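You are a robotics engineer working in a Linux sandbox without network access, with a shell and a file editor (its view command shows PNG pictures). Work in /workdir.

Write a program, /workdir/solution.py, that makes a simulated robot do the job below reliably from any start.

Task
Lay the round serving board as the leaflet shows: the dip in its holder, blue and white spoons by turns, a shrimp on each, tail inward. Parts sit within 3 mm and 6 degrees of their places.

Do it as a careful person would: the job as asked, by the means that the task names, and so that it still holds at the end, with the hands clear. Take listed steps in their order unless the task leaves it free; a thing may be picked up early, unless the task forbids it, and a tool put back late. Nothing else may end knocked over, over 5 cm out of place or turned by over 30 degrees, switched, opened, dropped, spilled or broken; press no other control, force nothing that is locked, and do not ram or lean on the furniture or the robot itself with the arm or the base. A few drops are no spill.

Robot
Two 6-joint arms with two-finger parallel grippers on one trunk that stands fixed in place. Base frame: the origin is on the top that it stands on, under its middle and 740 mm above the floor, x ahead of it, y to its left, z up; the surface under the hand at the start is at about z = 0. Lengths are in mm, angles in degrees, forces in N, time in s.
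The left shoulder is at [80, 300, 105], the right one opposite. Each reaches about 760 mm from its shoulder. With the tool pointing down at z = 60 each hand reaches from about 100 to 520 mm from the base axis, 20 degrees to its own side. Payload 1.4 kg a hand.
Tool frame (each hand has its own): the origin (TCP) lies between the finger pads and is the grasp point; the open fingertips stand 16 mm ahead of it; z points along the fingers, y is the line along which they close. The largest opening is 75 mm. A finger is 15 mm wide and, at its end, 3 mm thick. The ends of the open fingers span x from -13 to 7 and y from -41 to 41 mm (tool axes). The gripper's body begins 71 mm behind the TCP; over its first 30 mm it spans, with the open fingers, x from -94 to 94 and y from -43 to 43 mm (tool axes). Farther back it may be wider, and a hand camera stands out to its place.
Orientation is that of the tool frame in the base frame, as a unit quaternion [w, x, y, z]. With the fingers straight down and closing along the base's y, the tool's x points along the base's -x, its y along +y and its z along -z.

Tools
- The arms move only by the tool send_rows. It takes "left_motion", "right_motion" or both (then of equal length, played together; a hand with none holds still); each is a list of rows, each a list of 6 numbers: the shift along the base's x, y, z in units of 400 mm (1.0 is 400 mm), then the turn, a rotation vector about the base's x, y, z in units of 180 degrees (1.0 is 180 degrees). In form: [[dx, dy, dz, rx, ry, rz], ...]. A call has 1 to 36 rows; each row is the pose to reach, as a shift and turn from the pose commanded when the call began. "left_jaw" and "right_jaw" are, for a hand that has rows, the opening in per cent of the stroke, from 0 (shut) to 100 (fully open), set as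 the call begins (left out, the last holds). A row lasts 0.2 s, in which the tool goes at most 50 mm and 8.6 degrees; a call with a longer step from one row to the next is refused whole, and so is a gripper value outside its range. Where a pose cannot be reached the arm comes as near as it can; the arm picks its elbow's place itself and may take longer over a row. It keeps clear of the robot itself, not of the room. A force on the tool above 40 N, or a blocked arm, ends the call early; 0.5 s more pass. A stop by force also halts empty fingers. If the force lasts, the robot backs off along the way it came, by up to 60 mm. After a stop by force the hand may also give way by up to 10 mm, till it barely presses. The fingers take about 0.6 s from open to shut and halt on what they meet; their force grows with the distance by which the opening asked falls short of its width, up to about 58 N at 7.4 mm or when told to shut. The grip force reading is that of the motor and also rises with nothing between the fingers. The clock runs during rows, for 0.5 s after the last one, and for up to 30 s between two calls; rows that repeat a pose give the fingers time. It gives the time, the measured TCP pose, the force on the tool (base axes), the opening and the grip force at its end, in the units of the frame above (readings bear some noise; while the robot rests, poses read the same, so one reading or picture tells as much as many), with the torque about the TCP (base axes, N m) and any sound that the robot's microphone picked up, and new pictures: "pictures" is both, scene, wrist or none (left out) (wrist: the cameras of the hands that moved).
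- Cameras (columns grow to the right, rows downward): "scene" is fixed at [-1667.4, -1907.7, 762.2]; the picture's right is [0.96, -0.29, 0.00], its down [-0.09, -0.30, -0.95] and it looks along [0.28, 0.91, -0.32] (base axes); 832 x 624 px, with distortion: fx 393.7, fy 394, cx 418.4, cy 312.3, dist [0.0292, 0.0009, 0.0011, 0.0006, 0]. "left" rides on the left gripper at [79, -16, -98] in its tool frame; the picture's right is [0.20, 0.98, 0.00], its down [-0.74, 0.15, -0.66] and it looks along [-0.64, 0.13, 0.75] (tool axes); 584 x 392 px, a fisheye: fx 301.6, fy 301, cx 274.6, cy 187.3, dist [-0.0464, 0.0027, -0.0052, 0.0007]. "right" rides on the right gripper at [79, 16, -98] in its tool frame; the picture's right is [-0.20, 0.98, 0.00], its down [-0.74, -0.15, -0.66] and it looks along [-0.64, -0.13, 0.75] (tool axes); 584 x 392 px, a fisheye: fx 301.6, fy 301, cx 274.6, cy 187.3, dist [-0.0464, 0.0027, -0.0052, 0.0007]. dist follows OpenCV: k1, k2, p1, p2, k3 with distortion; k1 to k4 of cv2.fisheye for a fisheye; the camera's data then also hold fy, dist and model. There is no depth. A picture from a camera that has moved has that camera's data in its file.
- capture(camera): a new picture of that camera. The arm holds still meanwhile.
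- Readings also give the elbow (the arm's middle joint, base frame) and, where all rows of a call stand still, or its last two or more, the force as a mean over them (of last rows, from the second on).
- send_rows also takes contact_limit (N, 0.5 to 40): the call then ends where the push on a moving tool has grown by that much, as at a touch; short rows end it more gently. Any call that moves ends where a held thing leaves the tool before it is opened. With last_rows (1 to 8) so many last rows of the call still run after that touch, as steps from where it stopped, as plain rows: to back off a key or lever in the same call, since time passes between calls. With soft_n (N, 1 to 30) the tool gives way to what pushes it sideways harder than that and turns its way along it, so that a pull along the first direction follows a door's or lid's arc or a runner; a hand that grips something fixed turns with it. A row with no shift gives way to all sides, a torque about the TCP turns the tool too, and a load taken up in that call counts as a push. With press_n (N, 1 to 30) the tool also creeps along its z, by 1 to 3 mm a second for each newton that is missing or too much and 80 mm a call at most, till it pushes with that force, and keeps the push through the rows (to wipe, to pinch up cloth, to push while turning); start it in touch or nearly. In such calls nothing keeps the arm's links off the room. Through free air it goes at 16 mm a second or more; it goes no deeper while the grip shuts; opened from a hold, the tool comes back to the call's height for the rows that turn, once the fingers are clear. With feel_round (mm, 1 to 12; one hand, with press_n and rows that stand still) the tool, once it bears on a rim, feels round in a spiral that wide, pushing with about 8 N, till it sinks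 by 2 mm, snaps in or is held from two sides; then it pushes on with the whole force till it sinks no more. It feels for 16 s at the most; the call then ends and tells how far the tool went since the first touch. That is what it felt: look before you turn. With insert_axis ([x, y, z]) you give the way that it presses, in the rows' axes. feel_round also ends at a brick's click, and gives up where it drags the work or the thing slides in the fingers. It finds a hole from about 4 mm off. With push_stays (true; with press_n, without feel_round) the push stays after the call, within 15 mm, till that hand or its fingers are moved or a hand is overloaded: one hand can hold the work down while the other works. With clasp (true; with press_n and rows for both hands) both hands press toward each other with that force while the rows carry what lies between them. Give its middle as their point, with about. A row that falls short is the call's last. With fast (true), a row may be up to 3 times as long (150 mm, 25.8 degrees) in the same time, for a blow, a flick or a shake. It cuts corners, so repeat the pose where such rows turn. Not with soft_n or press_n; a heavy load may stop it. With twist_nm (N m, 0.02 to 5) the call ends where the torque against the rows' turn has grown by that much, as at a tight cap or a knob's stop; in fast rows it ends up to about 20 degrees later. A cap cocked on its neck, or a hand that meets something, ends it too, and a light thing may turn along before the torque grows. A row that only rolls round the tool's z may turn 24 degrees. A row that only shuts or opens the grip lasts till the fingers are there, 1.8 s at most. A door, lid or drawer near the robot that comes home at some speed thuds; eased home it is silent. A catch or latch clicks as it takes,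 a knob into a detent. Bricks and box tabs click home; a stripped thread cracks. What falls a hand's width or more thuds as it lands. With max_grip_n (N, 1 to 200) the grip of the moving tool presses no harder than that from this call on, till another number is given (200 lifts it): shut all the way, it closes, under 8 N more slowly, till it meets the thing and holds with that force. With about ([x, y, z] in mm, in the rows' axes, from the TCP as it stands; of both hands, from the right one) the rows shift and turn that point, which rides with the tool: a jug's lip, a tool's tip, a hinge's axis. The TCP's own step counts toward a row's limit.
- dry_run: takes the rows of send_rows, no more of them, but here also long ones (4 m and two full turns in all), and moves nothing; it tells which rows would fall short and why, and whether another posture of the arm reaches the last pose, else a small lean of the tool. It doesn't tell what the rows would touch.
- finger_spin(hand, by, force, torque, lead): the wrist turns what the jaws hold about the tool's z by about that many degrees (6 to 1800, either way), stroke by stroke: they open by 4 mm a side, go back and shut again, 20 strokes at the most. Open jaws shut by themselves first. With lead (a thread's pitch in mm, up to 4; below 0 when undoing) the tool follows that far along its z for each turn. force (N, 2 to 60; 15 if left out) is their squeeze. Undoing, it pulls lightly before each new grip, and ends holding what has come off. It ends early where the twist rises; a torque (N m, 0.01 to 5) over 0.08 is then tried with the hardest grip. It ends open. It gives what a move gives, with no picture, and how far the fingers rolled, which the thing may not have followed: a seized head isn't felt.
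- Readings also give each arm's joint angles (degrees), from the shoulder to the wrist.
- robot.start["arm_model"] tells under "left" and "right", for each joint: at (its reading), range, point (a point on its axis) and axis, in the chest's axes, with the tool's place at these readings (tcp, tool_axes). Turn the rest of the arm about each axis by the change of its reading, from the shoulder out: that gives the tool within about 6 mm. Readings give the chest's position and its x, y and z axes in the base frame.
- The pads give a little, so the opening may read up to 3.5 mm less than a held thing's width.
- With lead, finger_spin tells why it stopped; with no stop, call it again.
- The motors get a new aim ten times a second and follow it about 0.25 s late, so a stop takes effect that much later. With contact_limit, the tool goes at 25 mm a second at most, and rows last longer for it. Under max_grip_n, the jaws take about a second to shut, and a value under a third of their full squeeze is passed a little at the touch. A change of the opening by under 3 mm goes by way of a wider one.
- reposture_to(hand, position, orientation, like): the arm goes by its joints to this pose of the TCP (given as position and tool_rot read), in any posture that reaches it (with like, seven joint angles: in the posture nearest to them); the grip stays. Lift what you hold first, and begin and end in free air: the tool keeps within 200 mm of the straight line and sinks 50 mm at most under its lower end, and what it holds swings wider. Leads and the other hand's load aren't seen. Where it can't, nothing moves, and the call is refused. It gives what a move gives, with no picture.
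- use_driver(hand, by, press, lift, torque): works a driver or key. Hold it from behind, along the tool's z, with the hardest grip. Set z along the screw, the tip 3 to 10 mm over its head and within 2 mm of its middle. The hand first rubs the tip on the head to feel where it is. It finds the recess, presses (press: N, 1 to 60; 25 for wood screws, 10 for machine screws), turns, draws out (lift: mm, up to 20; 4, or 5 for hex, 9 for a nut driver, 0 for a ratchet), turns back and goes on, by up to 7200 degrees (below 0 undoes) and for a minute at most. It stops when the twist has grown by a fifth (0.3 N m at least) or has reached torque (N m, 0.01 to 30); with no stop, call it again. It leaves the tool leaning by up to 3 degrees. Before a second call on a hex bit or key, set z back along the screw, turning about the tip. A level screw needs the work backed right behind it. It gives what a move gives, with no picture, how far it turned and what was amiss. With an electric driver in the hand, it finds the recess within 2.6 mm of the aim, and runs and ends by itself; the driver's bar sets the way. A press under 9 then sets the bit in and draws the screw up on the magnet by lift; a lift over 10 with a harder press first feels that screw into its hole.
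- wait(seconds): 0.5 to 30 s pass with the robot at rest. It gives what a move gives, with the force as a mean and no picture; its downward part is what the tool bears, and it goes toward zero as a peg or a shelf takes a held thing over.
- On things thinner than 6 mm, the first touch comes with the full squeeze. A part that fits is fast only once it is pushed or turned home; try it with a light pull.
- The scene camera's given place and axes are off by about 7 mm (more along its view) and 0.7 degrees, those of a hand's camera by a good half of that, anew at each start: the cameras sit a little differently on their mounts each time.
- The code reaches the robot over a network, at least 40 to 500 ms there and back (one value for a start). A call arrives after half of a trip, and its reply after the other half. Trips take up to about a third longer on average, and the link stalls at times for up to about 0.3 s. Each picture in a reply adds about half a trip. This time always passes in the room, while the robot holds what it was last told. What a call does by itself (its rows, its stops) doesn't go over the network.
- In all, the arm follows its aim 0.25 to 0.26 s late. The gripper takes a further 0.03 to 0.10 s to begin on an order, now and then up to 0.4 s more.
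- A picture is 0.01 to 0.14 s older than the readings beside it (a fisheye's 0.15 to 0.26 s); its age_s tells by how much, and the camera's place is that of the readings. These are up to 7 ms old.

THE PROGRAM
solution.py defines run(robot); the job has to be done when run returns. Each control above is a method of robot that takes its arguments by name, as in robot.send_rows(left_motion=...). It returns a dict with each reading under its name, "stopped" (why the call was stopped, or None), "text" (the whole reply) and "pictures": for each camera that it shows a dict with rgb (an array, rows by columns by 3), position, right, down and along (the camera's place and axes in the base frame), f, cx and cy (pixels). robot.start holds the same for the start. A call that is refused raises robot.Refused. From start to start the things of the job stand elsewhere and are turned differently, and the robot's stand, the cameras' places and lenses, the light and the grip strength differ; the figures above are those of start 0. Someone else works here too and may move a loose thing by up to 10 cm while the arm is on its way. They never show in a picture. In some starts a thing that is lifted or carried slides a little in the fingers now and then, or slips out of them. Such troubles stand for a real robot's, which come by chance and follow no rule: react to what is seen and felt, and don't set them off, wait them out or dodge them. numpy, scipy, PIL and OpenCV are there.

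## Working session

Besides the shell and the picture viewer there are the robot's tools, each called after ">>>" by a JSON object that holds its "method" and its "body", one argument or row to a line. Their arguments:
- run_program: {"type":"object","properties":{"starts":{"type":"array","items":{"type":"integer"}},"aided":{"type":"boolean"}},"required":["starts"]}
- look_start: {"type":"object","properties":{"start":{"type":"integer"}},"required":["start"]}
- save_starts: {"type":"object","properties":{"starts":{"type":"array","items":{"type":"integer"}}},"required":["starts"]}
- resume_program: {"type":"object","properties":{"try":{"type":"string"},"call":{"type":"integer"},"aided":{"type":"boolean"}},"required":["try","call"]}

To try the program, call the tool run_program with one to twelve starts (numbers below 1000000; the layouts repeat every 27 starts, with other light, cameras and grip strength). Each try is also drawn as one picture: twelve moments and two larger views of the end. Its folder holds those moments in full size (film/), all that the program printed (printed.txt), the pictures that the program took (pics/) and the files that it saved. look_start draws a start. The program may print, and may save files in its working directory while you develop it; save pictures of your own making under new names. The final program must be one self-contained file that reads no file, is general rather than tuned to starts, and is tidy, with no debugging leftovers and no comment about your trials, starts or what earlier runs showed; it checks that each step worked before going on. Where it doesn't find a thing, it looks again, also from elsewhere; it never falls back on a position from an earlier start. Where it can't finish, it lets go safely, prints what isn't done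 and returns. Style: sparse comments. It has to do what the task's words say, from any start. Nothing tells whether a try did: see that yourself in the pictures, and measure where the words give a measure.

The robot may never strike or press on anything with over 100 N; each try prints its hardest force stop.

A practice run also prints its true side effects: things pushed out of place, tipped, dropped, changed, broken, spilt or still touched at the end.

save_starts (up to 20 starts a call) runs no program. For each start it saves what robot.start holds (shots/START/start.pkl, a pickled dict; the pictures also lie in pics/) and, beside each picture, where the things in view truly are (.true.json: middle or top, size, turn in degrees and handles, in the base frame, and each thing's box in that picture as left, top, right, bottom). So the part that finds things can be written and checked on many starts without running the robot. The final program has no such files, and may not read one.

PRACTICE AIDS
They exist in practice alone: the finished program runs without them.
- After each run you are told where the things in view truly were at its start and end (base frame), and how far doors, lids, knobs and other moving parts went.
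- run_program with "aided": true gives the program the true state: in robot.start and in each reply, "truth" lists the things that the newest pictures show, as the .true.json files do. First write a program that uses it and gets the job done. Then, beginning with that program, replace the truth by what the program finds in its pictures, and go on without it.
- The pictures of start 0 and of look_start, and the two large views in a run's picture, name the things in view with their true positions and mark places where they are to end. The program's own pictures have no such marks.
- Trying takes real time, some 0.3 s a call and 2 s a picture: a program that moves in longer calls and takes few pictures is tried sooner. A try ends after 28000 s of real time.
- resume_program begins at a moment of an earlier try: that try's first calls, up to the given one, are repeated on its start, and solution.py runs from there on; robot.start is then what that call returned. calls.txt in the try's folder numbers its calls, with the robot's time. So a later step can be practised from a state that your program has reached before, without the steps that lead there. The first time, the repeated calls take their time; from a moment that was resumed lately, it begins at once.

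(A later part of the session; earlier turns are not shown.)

```bash
cd /workdir; cat src/40_* src/50_*
```

```text
# The things: convex pieces, each with the colour that it shows at its outline

BOARD_RADIUS, BOARD_TOP, SEAT_RING, SEAT_FLOOR = 135.0, 23.0, 98.0, 20.0


def ring(a, b, z, count=36):
    t = np.linspace(0, 2 * np.pi, count, endpoint=False)
    return np.stack([a * np.cos(t), b * np.sin(t), np.full(count, z)], 1)


def lathe(profile, stretch=1.0, count=36):
    return np.vstack([ring(stretch * r, r, z, count) for r, z in profile])


def roll_shape(sections):
    return np.vstack([ring(r, .93 * r, x, 20)[:, [2, 0, 1]] + (0, 0, z) for x, r, z in sections])


def corners(xs, ys, zs):
    return np.array(list(itertools.product(xs, ys, zs)), float)


def spoon_shape(colour):
    bowl = np.vstack([ring(*size) for size in (
        (33, 21.9, 19.5), (33.2, 22, 18.3), (31.1, 20.2, 10.8), (27.6, 17.5, 6.8), (22, 13.2, 0))])
    handle = [corners([x], [-y, y], [z - 2.1, z]) for x, y, z in (
        (31, 7.7, 17.7), (42, 6.9, 24.9), (52, 6.7, 30.3), (62, 7.3, 33),
        (72, 8.2, 34), (81, 8.2, 32.9), (84.8, 3.2, 33.2))]
    return [(colour, bowl)] + [(colour, np.vstack(pair)) for pair in zip(handle, handle[1:])]


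def shrimp_shape():
    body = roll_shape([(-22, 11.1, 0), (-16, 13.5, 0), (16, 13.3, 0), (22, 10.8, 0)])
    neck = roll_shape([(-21, 7.9, -.4), (-35, 3.5, 6.9)])
    fin = np.array([(x, y, 6.7 - .49 * (x + 35) + z) for z in (-.8, .8) for x, y in (
        (-34, 0), (-35, 3.1), (-41, 7.8), (-46.1, 8.9), (-49.2, 6), (-47.7, 0))])
    return [("crust", body), ("flesh", neck), ("red", fin), ("red", fin * (1, -1, 1))]


def finger_shape(opening):
    cuts = [np.vstack([corners([x0], [y, y0], [z]), corners([x1], [y, y1], [z])])
            for z, x0, x1, y, y0, y1 in (
                (13.05, -3.8, 3.8, 0, 2, 2), (12.05, -7.1, 6.3, 0, 2.6, 2.6),
                (-13.15, -28.7, 5.6, .7, 6.7, 7.4), (-55.15, -66.3, 6, 3.5, 22, 24.5),
                (-72, -100, 7, 3.5, 24, 27))]
    return [("black", (np.vstack(piece) + (0, opening / 2, 0)) * (1, side, 1))
            for side in (-1, 1) for piece in (cuts[:3], cuts[2:])]


def rim(a, b, z, poses=np.eye(4)):
    """Points on the edge of a hollow, and directions along it."""
    along = ring(-b, -a, 0) @ turn(2, 90)[:3, :3] @ np.swapaxes(poses[..., :3, :3], -1, -2)
    return np.c_[apply(poses, ring(a, b, z)).reshape(-1, 3), along.reshape(-1, 3)]


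RIMS = {
    "board": ("wood", np.vstack([rim(23.5, 23.5, BOARD_TOP),
                                 rim(23.35, 14.5, BOARD_TOP, turn(2, 60 * np.arange(6)) @ shift(SEAT_RING))])),
    "holder": ("lip", rim(25.5, 25.5, 27.8)),
    "dip": ("white", rim(21.65, 21.65, 41)),
}
SHAPES = {
    "board": [("wood", lathe([(134.7, BOARD_TOP - 1.15), (134.7, 0)], count=120))],
    "leaflet": [("white", np.vstack([corners([-6, 190], [-220, 220], [0]), corners([184], [-220, 220], [265])]))],
    "holder": [("copper", lathe([(28.7, 27.8), (28.1, 7)])), ("copper", lathe([(21, 7), (21, .8)]))],
    "dip": [("white", lathe([(24.3, 41), (24.1, 1.4)]))],
    "blue spoon": spoon_shape("blue"),
    "white spoon": spoon_shape("white"),
    "shrimp": shrimp_shape(),
}
PARTS = {"holder": 1, "dip": 1, "blue spoon": 3, "white spoon": 3, "shrimp": 6}
REST_HEIGHT = {"shrimp": 13.5}
ROUND = ("holder", "dip")


@functools.cache
def skin(kind):
    """Points that cover a thing's surface."""
    step = {"board": 7.0, "leaflet": 12.0}.get(kind, 4.0)
    cover = []
    for _, points in SHAPES[kind]:
        grid = corners(*(np.arange(lo, hi + step, step) for lo, hi in zip(points.min(0), points.max(0))))
        faces = ConvexHull(points).equations
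        depth = grid @ faces[:, :3].T + faces[:, 3]
        near = abs(depth.max(1)) <= step / 2
        cover += [points, (grid - depth.max(1)[:, None] * faces[depth.argmax(1), :3])[near]]
    return np.vstack(cover)


class Thing:
    def __init__(self, kind, pose, shape=None):
        self.kind, self.pose = kind, pose
        self.shape = shape or SHAPES[kind]
        self.points = np.vstack([points for _, points in self.shape])
        self.hidden_below = BOARD_TOP - 3 if kind == "board" else -np.inf
        self.seat, self.riders = None, []

    def move(self, pose):
        for rider in self.riders:
            rider.pose = pose @ inv(self.pose) @ rider.pose
        self.pose = pose

    @property
    def middle(self):
        return apply(self.pose, [(self.points.min(0) + self.points.max(0)) / 2])[0]


# Pictures

# Lower bounds, upper bounds and their softness, for log brightness, log red/green and
# log green/blue, all taken against the colour of the table.
COLOURS = {
    "table": ((-.9, -.08, -.1), (.35, .1, .12), (.2, .06, .06)),
    "black": ((-9, -.5, -.5), (-.25, .5, .5), (.2, .1, .1)),
    "wood": ((.12, .14, .2), (9, .48, .7), (.3, .1, .15)),
    "white": ((.2, -.12, -.15), (9, .2, .17), (.7, .1, .1)),
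    "china": ((.48, -.12, -.15), (9, .16, .15), (.8, .1, .1)),
    "blue": ((-9, -9, -9), (9, .1, -.22), (.2, .1, .3)),
    "copper": ((-9, .42, 0), (9, 9, 9), (.2, .66, .1)),
    "lip": ((-9, -9, -9), (9, .72, 9), (.2, .6, .1)),
    "crust": ((-9, .22, .48), (9, .62, 9), (.2, .1, .4)),
    "flesh": ((.4, .17, 0), (9, .6, .33), (.5, .1, .1)),
    "red": ((-.2, .56, 0), (9, 9, .85), (.2, .3, .1)),
}


def tones(rgb):
    r, g, b = np.moveaxis(np.log(rgb + .08), -1, 0)
    return np.stack([(r + g) / 2 - .08, r - g, g - b], -1)


def likeness(tone, bounds):
    inside = np.minimum(tone - bounds[..., 0, :], bounds[..., 1, :] - tone) / bounds[..., 2, :]
    return np.clip(inside.min(-1) + .5, 0, 1)


def sample(image, pixels):
    return cv2.remap(image, pixels.astype(np.float32), None, cv2.INTER_LINEAR)


class View:
    """A picture from an arm's camera. Its slack is what the joints were off when it was taken."""

    def __init__(self, arm, picture):
        self.arm, self.q, self.opening = arm, arm.q + arm.play, arm.opening
        self.rgb = cv2.GaussianBlur(picture["rgb"].astype(np.float32), (0, 0), .6)
        self.stated = np.r_[[picture[key] for key in ("f", "fy", "cx", "cy")], picture["dist"]]
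        self.slack = np.zeros(6)
        self.free = np.ones(self.rgb.shape[:2], np.float32)
        self.update()
        self.slope = np.stack([between(self.pose, arm.tool(self.q, cal) @ arm.camera_mount(cal))
                               for cal in arm.cal + .01 * np.eye(17, len(arm.cal))], 1) / .01

    def update(self):
        self.tool = self.arm.tool(self.q + self.slack)
        self.pose = self.tool @ self.arm.camera_mount()
        self.eye = self.pose[:3, 3]
        f, excess, *rest = self.arm.cal[17:]
        true = self.stated + np.r_[f, f + excess, rest, 0, 0, 0]
        self.focal, self.centre, self.lens = true[:2], true[2:4], np.r_[true[:3:-1], 1]

    def project(self, points):
        v = (points - self.eye) @ self.pose[:3, :3]
        across = np.hypot(v[..., 0], v[..., 1]) + 1e-9
        angle = np.minimum(np.arctan2(across, v[..., 2]), 1.6)
        scale = angle * np.polyval(self.lens, angle**2) / across
        return v[..., :2] * scale[..., None] * self.focal + self.centre

    def hit(self, pixels, height):
        """Where the rays through these pixels meet a level plane."""
        m = (pixels - self.centre) / self.focal
        angle = bent = norm(m, axis=-1, keepdims=True) + 1e-9
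        for _ in range(6):
            angle = bent / np.polyval(self.lens, np.minimum(angle, 1.6)**2)
        ray = np.concatenate([m * np.sin(angle) / bent, np.cos(angle)], -1) @ self.pose[:3, :3].T
        return self.eye + ray * (height - self.eye[2]) / np.minimum(ray[..., 2:], -.02)

    def paint(self, image, thing, value):
        for _, points in thing.shape:
            pixels = self.project(apply(thing.pose, points))
            cv2.fillConvexPoly(image, cv2.convexHull(np.round(pixels).astype(np.int32)), value)

    def mask(self, balls=()):
        """Marks what the lens's edge, the own hand and these balls hide."""
        free = np.zeros(self.rgb.shape[:2], np.uint8)
        cv2.circle(free, np.round(self.centre).astype(int), 300, 1, -1)
        body = [("black", corners([-60, 7], [y, y + 15], [-71, -95])) for y in range(-60, 60, 15)]
        self.paint(free, Thing("hand", self.tool, finger_shape(self.opening) + body), 0)
        for centres, radii in balls:
            ahead = unit(centres - self.eye) @ self.pose[:3, 2] > .3
            sizes = 1.15 * self.focal[0] * radii / norm(centres - self.eye, axis=1)
            for pixel, size in zip(self.project(centres[ahead]), sizes[ahead]):
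                cv2.circle(free, np.round(pixel).astype(int), int(size), 0, -1)
        self.free = cv2.erode(free, np.ones((5, 5)), borderValue=0).astype(np.float32)

    def shows(self, thing):
        way = thing.middle - self.eye
        if norm(way) > 520 or -way[2] < .4 * norm(way) and norm(way) > 190:
            return False
        return sample(self.free, self.project(apply(thing.pose, thing.points))[None]).mean() > .1

    def clearness(self, place, size):
        """About 1 for an open, steep view of the place's surroundings from 300 mm."""
        around = place * (1, 1, 0) + ring(size, size, 20) * np.linspace(0, 1, 4)[:, None, None]
        distance = max(norm(place - self.eye), 200)
        return sample(self.free, self.project(around)).mean()**3 * self.eye[2] * 300**2 / distance**3

    def sights(self, things, reach):
        """Sights of the things in view, of which the higher hide the lower."""
        sights, open_to = [], np.ones_like(self.free)
        for thing in sorted(filter(self.shows, things), key=lambda thing: -thing.middle[2]):
            sights.append(Sight(self, thing, reach, self.free * cv2.erode(open_to, np.ones((3, 3)))))
            self.paint(open_to, thing, 0)
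        return sights

    def colour_map(self, colour):
        tone = tones(self.rgb / self.arm.grey)
        return likeness(tone, np.float32(COLOURS[colour])) * self.free


def outline(view, thing, count=110):
    """Points on the outline and inner rims: pixels, outward normals, colour bounds, which are inner."""
    points = apply(thing.pose, thing.points)
    ahead = unit(points.mean(0) - view.eye)
    right = unit(np.cross(view.pose[:3, 1], ahead))
    plane = np.stack([right, np.cross(ahead, right)])
    flat = view.focal[0] * (points - view.eye) @ plane.T / ((points - view.eye) @ ahead)[:, None]
    hulls, begin = [], 0
    for _, piece in thing.shape:
        part = flat[begin:begin + len(piece)].astype(np.float32)
        hulls.append(begin + cv2.convexHull(part, returnPoints=False)[:, 0])
        begin += len(piece)
    sizes = [len(hull) for hull in hulls]
    a, b = np.concatenate(hulls), np.concatenate([np.roll(hull, -1) for hull in hulls])
    side = flat[b] - flat[a]
    out = unit(side[:, ::-1] * (1, -1))
    run = np.r_[0, np.cumsum(norm(side, axis=1) + 1e-9)]
    count = min(count * min(len(hulls), 1.5), run[-1] / 2)
    at = np.interp(np.arange(.5, count - .1) * run[-1] / count, run, np.arange(len(run)))
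    k, part = at.astype(int), at[:, None] % 1
    beyond = (flat[a[k]] + part * side[k] + .7 * out[k]) @ out.T - (out * flat[a]).sum(1)
    bare = np.maximum.reduceat(beyond, np.cumsum([0] + sizes[:-1]), axis=1).min(1) > 0
    k, part = k[bare], part[bare]
    points = points[a[k]] * (1 - part) + points[b[k]] * part
    along = side[k] @ plane
    bounds = np.repeat([COLOURS[colour] for colour, _ in thing.shape], sizes, 0)[k]
    outer = len(points)
    if thing.kind in RIMS:
        colour, rims = RIMS[thing.kind]
        points = np.vstack([points, apply(thing.pose, rims[:, :3])])
        along = np.vstack([along, rims[:, 3:] @ thing.pose[:3, :3].T])
        bounds = np.vstack([bounds, np.broadcast_to(COLOURS[colour], (len(rims), 3, 3))])
    pixels = view.project(points)
    normals = unit((view.project(points + .1 * unit(along)) - pixels)[:, ::-1] * (1, -1))
    keep = points[:, 2] > thing.hidden_below
    return points[keep], pixels[keep], normals[keep], bounds[keep], np.flatnonzero(keep) >= outer


class Sight:
    """The edges that a view shows within reach (pixels) of a thing's outline."""

    def __init__(self, view, thing, reach, free):
        self.view, self.thing = view, thing
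        points, pixels, normals, bounds, inner = outline(view, thing)
        self.share = self.quality = self.count = 0
        if not len(points):
            return
        steps = np.arange(-reach - 4, reach + 4.1, .5)
        strips = pixels[:, None] + normals[:, None] * steps[:, None]
        rgb = sample(view.rgb, strips) / view.arm.grey
        free = sample(free, strips) > .99
        like = gaussian_filter1d(likeness(tones(rgb), bounds[:, None]), 1.2, axis=1)
        fall = (like[:, 3:-13] - like[:, 13:-3]) * (free[:, 4:-12] & free[:, 12:-4])
        change = norm(gaussian_filter1d(rgb, 1.2, axis=1, order=1), axis=2)
        peak = (change[:, 8:-8] >= change[:, 7:-9]) & (change[:, 8:-8] > change[:, 9:-7])
        score = np.where(peak & (fall > .22), fall * np.sqrt(change[:, 8:-8]), 0)
        j = score.argmax(1) + 8
        before, top, after = (change[np.arange(len(j)), j + d] for d in (-1, 0, 1))
        offset = steps[j] + .25 * (before - after) / np.minimum(before - 2 * top + after, -1e-9)
        middle = len(steps) // 2
        seen = free[:, middle - 4:middle + 5].all(1)
        found = seen & (score.max(1) > 0)
        pixels_per_mm = view.focal[0] / norm(points - view.eye, axis=1)
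        noise = np.hypot(.3, ROUGHNESS.get(thing.kind, .25) * pixels_per_mm)
        telling = ~inner | (thing.kind == "board")
        self.share, self.count = seen[telling].sum() / max(telling.sum(), 1), found.sum()
        self.quality = (found & (abs(offset) < 1 + 1.5 * noise))[telling].sum() / max(seen[telling].sum(), 12)
        wall = ((view.project(points - (0, 0, 2.5)) - pixels) * normals).sum(1) * inner * (thing.kind != "holder")
        noise = norm([noise, np.maximum(wall, 0), .1 / (top + .01)], axis=0)
        self.points = apply(inv(thing.pose), points[found])
        self.normals, self.noise = normals[found], np.hypot(noise[found], (reach - 2) / 3)
        self.edges = (pixels + normals * offset[:, None])[found]

    def equations(self, origin):
        """Weighted misses, and their slopes for a nudge about the origin and for the calibration."""
        view, points = self.view, apply(self.thing.pose, self.points)
        probes = view.project(points + .01 * np.eye(4, 3, -1)[:, None])
        miss = ((probes - self.edges) * self.normals).sum(-1)
        push, miss = (miss[1:] - miss[0]).T / .01, miss[0]
        by_thing, by_eye = (np.c_[push, np.radians(np.cross(points - o, push))] for o in (origin, view.eye))
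        ray = (probes[0] - view.centre) / view.focal
        wider = (ray * self.normals).sum(1)
        by_lens = np.c_[wider, ray[:, 1] * self.normals[:, 1], self.normals, wider * (ray**2).sum(1) * view.focal[0]]
        independent = min(1, (100 if self.thing.kind == "board" else 25) / self.count)
        weight = np.sqrt(independent / (self.noise**2 + .5 * miss**2))
        rows = weight[:, None] * np.c_[miss, by_thing, -by_eye @ view.slope, by_lens]
        if self.thing.kind in PARTS:
            # Light and blur swell or shrink an outline as a whole; that says little of distance.
            swell = SWELL * weight
            rows -= np.outer(unit(swell), unit(swell) @ rows) * (1 - 1 / np.hypot(1, norm(swell)))
        return rows[:, 0], rows[:, 1:7], rows[:, 7:]


SWELL = .6
ROUGHNESS = {"board": .05, "shrimp": .6}
SLACK = np.array([.12, .08, .08, .12, .12, .12])
RIGID = np.full(6, 1e-3)


def lying(thing):
    """The spread of the pose of a thing that lies on the table or the tray."""
    return np.array([30, 30, 2 if thing.kind == "shrimp" else .05, .05, .05, .01 if thing.kind in ROUND else 30])


def adjust(views, spreads, reaches=(6, 3, 2), arms=(), slack=SLACK):
    """Fits things ({thing: spread of its pose}), views and the arms' calibration to the edges."""
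    sigma = {**spreads, **{view: slack for view in views}, **{arm: CAL_SPREAD for arm in arms}}
    ends = np.cumsum([len(s) for s in sigma.values()])
    index = {key: np.arange(end - len(sigma[key]), end) for key, end in zip(sigma, ends)}
    prior = np.concatenate(list(sigma.values()))**-2.0
    x = np.concatenate([np.zeros(6 * len(spreads))] + [view.slack for view in views]
                       + [arm.cal - CAL_MEAN for arm in arms])
    guess = {thing: thing.pose for thing in spreads}
    axes = {thing: np.kron(np.eye(2), turn(2, yaw_of(thing.pose))[:3, :3]) for thing in spreads}
    carrier = {rider: thing for thing in spreads for rider in thing.riders} | {thing: thing for thing in spreads}
    for reach in reaches:
        sights = [sight for view in views for sight in view.sights(carrier, reach)]
        for _ in range(2):
            normal, pull = np.diag(prior), prior * x
            for sight in sights:
                if sight.count < 10 or reach < 3 and sight.quality < .3:
                    continue
                view, thing = sight.view, carrier[sight.thing]
                miss, by_thing, by_cal = sight.equations(thing.pose[:3, 3])
                at = np.r_[index[thing], index[view], index.get(view.arm, [])].astype(int)
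                slope = np.c_[by_thing @ axes[thing], by_cal[:, :6], by_cal][:, :len(at)]
                normal[np.ix_(at, at)] += slope.T @ slope
                pull[at] += slope.T @ miss
            x = x - np.linalg.solve(normal, pull)
            for thing in spreads:
                thing.move(nudge(guess[thing], axes[thing] @ x[index[thing]]))
            for arm in arms:
                arm.cal = CAL_MEAN + x[index[arm]]
            for view in views:
                view.slack = x[index[view]]
                view.update()
    return sights


def align(view, thing, evidence, reach, step=2):
    """Slides the thing, level, to where its outline best parts its colours from others."""
    _, pixels, normals, bounds, inner = outline(view, thing, 40)
    if thing.kind in PARTS:
        pixels, normals, bounds = pixels[~inner], normals[~inner], bounds[~inner]
    grid = np.arange(-reach, reach + 1, step)
    moves = corners(grid, grid, [0])[:, None, :2]
    score = np.zeros(len(moves))
    for colour, image in evidence.items():
        own = (bounds == COLOURS[colour]).all((1, 2))
        if own.any():
            within, beyond = (sample(image, moves + pixels[own] + d * normals[own]) for d in (-3, 3))
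            score += (within * (sample(view.free, moves + pixels[own] + 3 * normals[own]) - beyond)).sum(1)
    middle = thing.middle
    spot = view.hit(view.project(middle) + moves[score.argmax(), 0], middle[2])
    thing.pose = shift(*(spot - middle)) @ thing.pose
    return score.max() / max(len(pixels), 1)


def evidence_for(view, kind):
    return {colour: cv2.GaussianBlur(view.colour_map(colour), (0, 0), 1.2)
            for colour in {colour for colour, _ in SHAPES[kind]}}


CELL = 4.0


def cells(x0, x1, y0, y1):
    return np.stack(np.meshgrid(np.arange(x0, x1, CELL), np.arange(y0, y1, CELL), [0.0], indexing="ij"), -1)[:, :, 0]


TABLE = cells(-160, 720, -1020, 1020)


def top_view(views, area, colour, height):
    """How much the views show this colour over the cells: on average, and at the most."""
    total, weights, most = np.zeros((3,) + area.shape[:2])
    for view in views:
        way = area + (0, 0, height) - view.eye
        near = (norm(way, axis=2) < 560) & (-way[..., 2] > .33 * norm(way, axis=2))
        pixels = np.full(area.shape[:2] + (2,), -9.0)
        pixels[near] = view.project(view.eye + way[near])
        near &= sample(view.free, pixels) > .99
        like = likeness(tones(sample(view.rgb, pixels)[near] / view.arm.grey), np.array(COLOURS[colour]))
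        weight = -way[near, 2] * (300 / norm(way[near], axis=1))**3 / 300
        total[near] += weight * like
        weights[near] += weight
        most[near] = np.maximum(most[near], like)
    return total / (weights + .02), most


# The colour by which a thing is first noticed, the height where it shows and half its width.
PATCHES = {
    "board": ("wood", 23, 120), "holder": ("copper", 22, 28), "dip": ("red", 36, 18),
    "blue spoon": ("blue", 16, 24), "white spoon": ("china", 16, 24), "shrimp": ("crust", 16, 16),
}


def patches(views, area, kind):
    """Places where the thing's colour stands out, the clearest first."""
    colour, height, size = PATCHES[kind]
    mean, _ = top_view(views, area, colour, height)
    inner, outer = (cv2.GaussianBlur(mean, (0, 0), f * size / CELL) for f in (.5, 1.3))
    contrast = inner - outer
    peaks = (contrast >= cv2.dilate(contrast, np.ones((9, 9)))) & (contrast > .08)
    return area[peaks][np.argsort(-contrast[peaks])]


def agreement(sights, thing):
    """How well the thing's outline was found, over all views that show it."""
    sights = [sight for sight in sights if sight.thing is thing]
    weights = [s.share**2 * (250 / norm(s.view.eye - s.thing.middle))**2 for s in sights]
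    return np.dot(weights, [s.quality for s in sights]) / (sum(weights) + .05)


def recognise(views, kind, place):
    """The best fit of a part of this kind near the place, and its agreement."""
    views = sorted(views, key=lambda view: -view.clearness(place, 2 * PATCHES[kind][2]))[:6]
    evidence = evidence_for(views[0], kind)
    trials = [Thing(kind, shift(*place[:2], REST_HEIGHT.get(kind, 0)) @ turn(2, heading))
              for heading in ([0] if kind in ROUND else range(0, 360, 15))]
    reach = 2 * int(2600 / max(norm(place - views[0].eye), 150))
    scores = np.array([align(views[0], trial, evidence, reach) for trial in trials])
    scores[(scores < np.roll(scores, 1)) | (scores < np.roll(scores, -1))] = 0
    fits = [(None, 0)]
    for k in np.argsort(-scores)[:3]:
        if scores[k] > max(.1, .6 * scores.max()):
            thing = trials[k]
            align(views[0], thing, evidence, 6, 1)
            adjust([copy.copy(views[0])], {thing: lying(thing)}, (8, 4))
            fits.append((thing, agreement(adjust([copy.copy(v) for v in views], {thing: lying(thing)}), thing)))
    return max(fits, key=lambda fit: fit[1])


def board_in(view, guesses):
    """The board's pose as this view alone shows it, or None."""
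    evidence = evidence_for(view, "board")
    board = max((Thing("board", pose) for pose in guesses), key=lambda b: align(view, b, evidence, 48, 3))
    sights = adjust([view], {board: np.array([30, 30, 30, 4, 4, 10])}, (8, 5, 3, 2), slack=RIGID)
    return board.pose if sights and sights[0].quality > .7 and sights[0].share > .35 else None


def find_leaflets(bare, views):
    """Leaflets, from their straight front edges and their ends on the table."""
    paper = np.clip(3 * top_view(views, TABLE, "white", 0)[0] - .3, 0, 1) * (1 - bare)
    window = cells(-80, 81, -260, 261)
    headings = np.arange(-12, 13, 2)
    scores = []
    for heading in headings:
        x, y, _ = np.moveaxis(window @ turn(2, heading)[:3, :3], -1, 0)
        face = (x > 0) & (x < 24) & (abs(y) < 210)
        before = (x <= 0) & (x > -12) & (abs(y) < 210)
        beside = (x > 0) & (x < 24) & (abs(abs(y) - 230) < 20)
        kernel = face / face.sum() - before / before.sum() - .2 * beside / beside.sum()
        scores.append(cv2.filter2D(paper, -1, kernel) * (cv2.filter2D(bare, -1, before / before.sum()) > .2))
    best, leaflets = np.max(scores, 0), []
    while best.max() > .42:
        at = np.unravel_index(best.argmax(), best.shape)
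        leaflets.append(Thing("leaflet", shift(*TABLE[at]) @ turn(2, headings[np.argmax(scores, 0)[at]])))
        leaflets[-1].score = best.max()
        best[norm((TABLE - TABLE[at]) * (2, 1, 1), axis=2) < 400] = 0
    return leaflets
```

```bash
cd /workdir; cat src/60_* src/70_*
```

```text
# Room to move in

POLE = np.vstack([beads((0, 0, 0, 53), (0, 0, 36, 55), 4), beads((0, 0, 55, 48), (0, 0, 90, 36), 3),
                  beads((0, 0, 105, 20), (-150, 0, 555, 20), 30)])
FOOT = np.vstack([beads((0, 0, -105, 43), (0, 0, -60, 42), 5), beads((0, 0, -40, 38), (0, 0, 0, 38), 3)])


def gap(balls, others):
    (centres, radii), (other_centres, other_radii) = balls, others
    squares = ((centres**2).sum(-1)[..., None] + (other_centres**2).sum(-1)[..., None, :]
               - 2 * centres @ np.swapaxes(other_centres, -1, -2))
    return (np.sqrt(abs(squares)) - radii[:, None] - other_radii).min((-1, -2))


def joined(groups):
    return np.concatenate([g[0] for g in groups], -2), np.concatenate([g[1] for g in groups])


class Space:
    """What an arm has to keep clear of: things, clutter, the table and the robot."""

    def __init__(self, things, clutter, postures):
        self.tree = cKDTree(np.vstack([apply(t.pose, skin(t.kind)) for t in things] + [clutter]))
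        self.postures = postures

    def room(self, arm, q, opening, load=None):
        """Clearance at these joint angles, negative also beyond the joints' range."""
        within = joint_room(q) > 1.5
        room = np.full(len(q), -99.0)
        if not within.any():
            return room
        upper, fore, wrist, hand = arm.balls(q[within], opening)
        if load is not None:
            hand = joined([hand, (apply(arm.tool(q[within]), load), np.full(len(load), 2.0))])
        moving = joined([fore, wrist, hand])
        fixed = [(POLE[:, :3], POLE[:, 3])] + [(apply(a.base(), FOOT[:, :3]), FOOT[:, 3]) for a in self.postures]
        for other, posture in self.postures.items():
            if other is not arm:
                fixed += [(c[::2], r[::2] + 12) for c, r in other.balls(posture, STROKE)]
        things = self.tree.query(moving[0], distance_upper_bound=65)[0]
        room[within] = np.min([(np.minimum(things, moving[0][..., 2]) - moving[1]).min(-1),
                               gap(moving, joined(fixed)) - 3, gap(hand, upper) - 3], 0)
        return np.minimum(room, 25)

    def route(self, arm, goal, load=None):
        """A dense joint path to the goal. With a load, the tool turns only about the vertical."""
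        ends = np.array([arm.aim, goal])
        a, b = (to_polar(inv(arm.foot) @ tool) for tool in arm.tool(ends))
        top = max(a[2], b[2])
        paths = [] if load is not None else [np.linspace(*ends, 40)]
        for radius, rise in itertools.product((None, 300, 240, 380, 190), (None, 0, 30, 60)):
            first, last = a.copy(), b.copy()
            if rise is not None:
                first[2] = last[2] = top + rise
            if radius is not None:
                first[1] = last[1] = radius
            polar = np.vstack([np.linspace(a, first, 8), np.linspace(first, last, 30), np.linspace(last, b, 8)])
            paths.append(arm.solve(arm.foot @ from_polar(polar)))
        if load is None:
            first, last = (np.r_[end[0], REST[1:]] for end in ends)
            paths.append(np.vstack([np.linspace(*pair, 20) for pair in ((ends[0], first), (first, last), (last, goal))]))
        spare = self.room(arm, ends, arm.opening, load) - 1
        options = []
        for path in paths:
            room = self.room(arm, path, arm.opening, load)
            away = abs(np.nan_to_num(path)[:, None] - ends).max(2)
            lack = (np.minimum((spare + 1.5 * away).min(1), 16) - room).max()
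            if lack <= 0:
                return path
            options.append((lack, path))
        lack, path = min(options, key=lambda option: option[0])
        if lack > 10:
            raise Trouble(f"the {arm.side} arm has no clear way")
        return path


# Grasps

PARKED = 90
WIDTH = {"holder": 56.5, "dip": 48.0, "blue spoon": 44.0, "white spoon": 44.0, "shrimp": 26.5}
# Height of the gripped spot on the part, and how far the fingers reach past it.
BITE = {"holder": (24, 14), "dip": (38, 8), "blue spoon": (18, 9), "white spoon": (18, 9), "shrimp": (0, 5)}
# How deep a part sinks into what bears it.
DEPTH = {"holder": 6, "dip": 21, "blue spoon": 3, "white spoon": 3, "shrimp": 6}
FINGERTIP = 13.0
HOVER = 60.0


def parked(arm):
    return np.r_[PARKED * arm.sign, REST[1:]]


def gape(kind, askew=False):
    return min(WIDTH[kind] + (14 if kind == "shrimp" else 20) + 30 * askew, 70 if askew else STROKE)


@functools.cache
def grasps(kind, askew=False):
    """Tool poses in the part's frame, and what each costs. Those askew only serve to fetch it."""
    height, past = BITE[kind]
    flips, leans = ((0,) if kind in ROUND else (0, 180)), ((-14, 0, 14) if kind == "shrimp" else (0,))
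    if askew:
        flips, leans, past = np.add.outer(flips, (-55, -42, -28, -14, 0, 14, 28, 42, 55)).ravel(), (-9, 0, 9), past - 2
    flip, lean, pitch = corners(flips, leans, np.arange(-40, 25 if kind == "shrimp" else 41, 8)).T
    poses = shift(z=height) @ turn(2, flip) @ turn(0, lean) @ turn(1, pitch) @ DOWN @ shift(2, 0, past - FINGERTIP)
    return poses, ((pitch + 4) / 24)**2 + (lean / 12)**2 + (wrap(flip, 180) / 20)**2


def raised(arm, tool, rise=HOVER):
    """Poses above the given ones, drawn in where the arm would otherwise be too short."""
    inward = unit((arm.foot[:3, 3] - tool[..., :3, 3]) * (1, 1, 0))
    best = None
    for back in (40, 25, 12, 0):
        pose = shift(*np.moveaxis((back * inward + (0, 0, HOVER)) * rise / HOVER, -1, 0)) @ tool
        within = joint_room(arm.solve(pose)) > 3
        best = pose if best is None else np.where(within[..., None, None], pose, best)
    return best


def effort(space, arm, tools, opening, depth):
    """What it costs to stand at these tool poses and to come down on them; inf if it can't be done."""
    shape, tools = tools.shape[:-2], tools.reshape(-1, 4, 4)
    cost = np.full(len(tools), np.inf)
    q = arm.solve(tools)
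    plumb = arm.solve(shift(z=depth + 8) @ tools)
    at = np.flatnonzero((joint_room(q) > 3) & (joint_room(plumb) > 1.5))
    room = space.room(arm, q[at], opening)
    at, room = at[room > 1.5], room[room > 1.5]
    above = arm.solve(raised(arm, tools[at]))
    for part in (.35, 1):
        room = np.minimum(room, space.room(arm, q[at] + part * (above - q[at]), opening))
    stops = np.minimum(joint_room(q[at]), joint_room(above))
    cost[at] = np.where(room > 1.5, 4 / np.maximum(room, 1) + 4 / np.maximum(stops, 1), np.inf)
    return cost.reshape(shape)


def stances(space, arm, kind, pose, grips, opening):
    """For each grip on a part at this pose: the cheapest tool pose, and its cost."""
    spins = turn(2, np.arange(0, 360, 15) if kind in ROUND else [0])
    tools = pose @ spins[:, None] @ grips
    cost = effort(space, arm, tools, opening, DEPTH[kind])
    return tools[cost.argmin(0), np.arange(len(grips))], cost.min(0)


def vantages(space, arm, place, distance, count, random):
    """Postures, as unlike as may be, from which the camera looks down on the place."""
    yaw, pitch, roll, right, down, far = random.uniform(
        (-115, -35, -25, -.4, -.42, .9), (115, 25, 25, .4, -.15, 1.6), (8000, 6)).T
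    way = place - arm.foot[:3, 3]
    tools = turn(2, bearing(way[1], way[0]) + yaw) @ turn(1, pitch) @ turn(0, roll) @ DOWN
    cameras = tools @ arm.camera_mount()
    rays = np.einsum("nij,nj->ni", cameras[:, :3, :3], unit(np.c_[right, down, np.ones(len(far))]))
    tools[:, :3, 3] = place - rays * distance * far[:, None] - cameras[:, :3, 3]
    q = arm.solve(tools)
    at = np.flatnonzero((joint_room(q) > 5) & (tools[:, 2, 3] > 110) & (rays[:, 2] < -.5))[:700]
    at = at[space.room(arm, q[at], STROKE) > 22]
    if not len(at):
        return []
    q, sharpness = q[at], rays[at, 2]**2 / far[at]**2
    poses = np.array([arm.tool(q, arm.cal + .01 * step) for step in np.eye(18, len(arm.cal), -1) * CAL_SPREAD])
    slopes = ((poses[1:] - poses[0])[..., :3, :] * (200, 200, 200, 1)).reshape(17, len(q), 12) / .01
    gains = np.einsum("ink,jnk,n->nij", slopes, slopes, sharpness)
    chosen, fresh = [], np.ones(len(q), bool)
    while len(chosen) < count and fresh.any():
        chosen.append((np.linalg.slogdet(np.eye(17) + gains[chosen].sum(0) + gains)[1] * fresh).argmax())
        fresh &= norm(q - q[chosen[-1]], axis=1) > 28
    tour, left = [arm.aim], list(q[chosen])
    while left:
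        tour.append(left.pop(np.argmin([norm(posture - tour[-1]) for posture in left])))
    return tour[1:]


# Getting to know the table

SWEEP = np.array([
    (0, -25, 22, 83, 0, 0), (-35, -25, 30, 80, 0, 15), (-70, -22, 22, 83, 10, 0),
    (-100, -25, 30, 83, 0, 0), (-60, 8, -12, 83, -10, -20), (-22, 10, -15, 80, 12, 15),
    (22, 10, -15, 80, -12, -15), (60, 8, -12, 83, 10, 20), (100, -25, 30, 83, 0, 0),
    (70, -22, 22, 83, -10, 0), (35, -25, 30, 80, 0, -15)])
FOUND = .62


class Scene:
    def __init__(self, robot):
        self.arms = [Arm(robot, side) for side in ("left", "right")]
        self.board, self.parts, self.leaflets = None, [], []
        self.bare, self.clutter = np.ones(TABLE.shape[:2]), np.zeros((1, 3))
        self.random = np.random.default_rng(0)

    def of(self, kind):
        return [part for part in self.parts if part.kind == kind]

    def things(self):
        return [thing for thing in [self.board, *self.parts, *self.leaflets] if thing is not None]

    def space(self, *without):
        things = [thing for thing in self.things() if thing not in without]
        return Space(things, self.clutter, {arm: parked(arm) for arm in self.arms})

    def travel(self, arm, goal, without=(), load=None, opening=None):
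        space = self.space(*without)
        for other in self.arms:
            if other is not arm and abs(other.aim - parked(other)).max() > 3:
                drive({other: paced(space.route(other, parked(other)))})
        drive({arm: paced(space.route(arm, goal, load), 1 if load is None else .8)}, opening)

    def look(self, arm):
        reply = drive({arm: [arm.aim]}, pictures="wrist")
        view = View(arm, reply["pictures"][arm.side])
        view.mask(self.blocking(arm))
        return view

    def blocking(self, arm):
        other = self.arms[arm is self.arms[0]]
        return [(POLE[:, :3], POLE[:, 3]), *other.balls(other.q, other.opening)]

    def look_at(self, arm, place, distance, count):
        views = []
        for posture in vantages(self.space(), arm, place, distance, count, self.random):
            with contextlib.suppress(Trouble):
                self.travel(arm, posture, opening=STROKE)
                views.append(self.look(arm))
        return views

    def sweep(self):
        """Looks round with both arms; learns each camera's grey and its place on the hand."""
        views, blocking = [], []
        for posture in SWEEP:
            paths = {arm: paced(np.linspace(arm.aim, posture, 40)) for arm in self.arms}
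            reply = drive({arm: [*path, posture, posture] for arm, path in paths.items()}, STROKE, pictures="wrist")
            views += [View(arm, reply["pictures"][arm.side]) for arm in self.arms]
            blocking += [self.blocking(arm) for arm in self.arms]
        drive({arm: paced(np.linspace(arm.aim, parked(arm), 40)) for arm in self.arms})
        for arm in self.arms:
            learn_camera([view for view in views if view.arm is arm])
        for view, balls in zip(views, blocking):
            view.update()
            view.mask(balls)
        return views

    def spot_board(self, views):
        for place in patches(views, TABLE, "board")[:6]:
            for view in sorted(views, key=lambda view: -view.clearness(place, BOARD_RADIUS))[:3]:
                pose = board_in(view, shift(*place) @ turn(2, np.arange(0, 60, 6)))
                if pose is not None:
                    return shift(*pose[:2, 3]) @ turn(2, yaw_of(pose))
        return None

    def chart(self, views):
        """Maps the bare table, the leaflets, and all that is neither bare nor known."""
        self.bare = top_view(views, TABLE, "table", 0)[1]
        self.leaflets = find_leaflets(self.bare, views)
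        strange = TABLE[::3, ::3][cv2.erode(cv2.blur(self.bare, (5, 5)), np.ones((7, 7)))[::3, ::3] < .2]
        strange = strange[(strange[:, 0] > 170) | (abs(strange[:, 1]) > 450) & (strange[:, 0] > 60)]
        for thing in self.things():
            # The tray lies round the shrimps and is low.
            margin = {"shrimp": 190, "leaflet": 70}.get(thing.kind, 50)
            strange = strange[cKDTree(apply(thing.pose, skin(thing.kind))[:, :2]).query(strange[:, :2])[0] > margin]
        self.clutter = np.vstack([strange + (0, 0, height) for height in (15, 40, 65, 90, 110)])

    def survey(self):
        views = self.sweep()
        self.chart(views)
        for _ in self.roam(views, np.array([300.0, 0, 0]), 2):
            pose = self.spot_board(views)
            if pose is not None:
                break
        else:
            raise Trouble("the board is not to be seen")
        self.board = Thing("board", pose)
        for arm in self.arms:
            views += self.look_at(arm, self.board.middle, 260, 8)
        calibrate(views, self.board, self.arms)
        for _ in range(2):
            for kind in PARTS:
                self.find(views, kind)
            adjust(views, {t: lying(t) for t in [self.board, *self.parts]}, arms=self.arms)
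        self.chart(views)
        for kind in PARTS:
            if len(self.of(kind)) < PARTS[kind]:
                self.search(kind, np.mean([t.middle for t in self.of(kind) or [self.board]], 0), views)
        adjust(views, {t: lying(t) for t in [self.board, *self.parts]}, (3, 2), self.arms)
        self.chart(views)
        note('survey', self, views)

    def find(self, views, kind):
        """Adds the parts of this kind that the views show. Returns places worth a closer look."""
        doubtful = []
        if len(self.of(kind)) == PARTS[kind] or not views:
            return doubtful
        for place in patches(views, TABLE, kind)[:25]:
            if any(norm(part.pose[:2, 3] - place[:2]) < 18 for part in self.of(kind)):
                continue
            thing, score = recognise(views, kind, place)
            if score < .35 or any(apart(part.pose, thing.pose) < 22 for part in self.of(kind)):
                continue
            if score < FOUND:
                doubtful.append((-score, *thing.middle))
                continue
            self.parts.append(thing)
            if len(self.of(kind)) == PARTS[kind]:
                break
        return [np.array(entry[1:]) for entry in sorted(doubtful)]

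    def roam(self, views, around, enough, hints=()):
        """Adds views of the hinted places, then of all that are not yet seen well, nearest first."""
        grid = corners(np.arange(20, 600, 140), np.arange(-840, 841, 140), [15])
        grid = sorted(grid, key=lambda place: norm(place - around))
        visited = []
        while True:
            yield
            unseen = (p for p in grid if max((view.clearness(p, 70) for view in views), default=0) < enough)
            place = next((p for p in itertools.chain(hints, unseen) if all(norm(p - v) > 30 for v in visited)), None)
            if place is None or len(visited) > 6:
                return
            visited.append(place)
            arm = min(self.arms, key=lambda arm: norm(arm.foot[:3, 3] - place))
            if norm(arm.foot[:2, 3] - place[:2]) < 680:
                views += self.look_at(arm, place, 220, 2)

    def search(self, kind, around, views):
        hints = [] if views else [around]
        for _ in self.roam(views, around, .3, hints):
            hints[:] = self.find(views, kind)[:2] or hints
            if len(self.of(kind)) == PARTS[kind]:
                return


def learn_camera(views):
    arm = views[0].arm
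    pixels = np.vstack([view.rgb[10:150:6, 120:430:6].reshape(-1, 3) for view in views])
    grey = np.percentile(pixels, 30, axis=0)
    for bounds in [((-.9, -.2, -.25), (.4, .16, .2), (.1, .1, .1))] * 2 + [COLOURS["table"]]:
        grey = np.median(pixels[likeness(tones(pixels / grey), np.array(bounds)) > .5], 0)
    arm.grey = grey.astype(np.float32)
    mean = copy.copy(views[0])
    mean.rgb = np.mean([view.rgb for view in views], 0)
    mean.free = mean.free * (np.arange(len(mean.free)) < 270)[:, None]
    fingers = Thing("hand", mean.tool, finger_shape(STROKE))
    adjust([mean], {fingers: np.array([8, 8, 8, .3, .3, .3])}, (24, 12, 6, 3, 2, 2), slack=RIGID)
    arm.mount = inv(fingers.pose) @ mean.pose


def calibrate(views, board, arms):
    """Calibrates the arms on the board: roughly by its pose in each view, then by its edges."""
    poses = [(view, board_in(view, [board.pose])) for view in views if view.shows(board)]
    poses = [(view, inv(view.pose) @ pose) for view, pose in poses if pose is not None]

    def unpack(x):
        return dict(zip(arms, CAL_MEAN + x[3:].reshape(2, -1) * CAL_SPREAD)), nudge(board.pose, [*x[:2], 0, 0, 0, x[2]])

    def misses(x):
        cal, pose = unpack(x)
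        return np.concatenate([x[3:]] + [
            between(pose, v.arm.tool(v.q, cal[v.arm]) @ v.arm.camera_mount(cal[v.arm]) @ seen) / (2, 2, 2, 1, 1, 1)
            for v, seen in poses])

    cal, board.pose = unpack(least_squares(misses, np.zeros(3 + 2 * len(CAL_MEAN)), loss="soft_l1", max_nfev=15).x)
    for arm in arms:
        arm.cal = cal[arm]
    for view in views:
        view.update()
    adjust(views, {board: lying(board)}, (8, 4, 2), arms)
```

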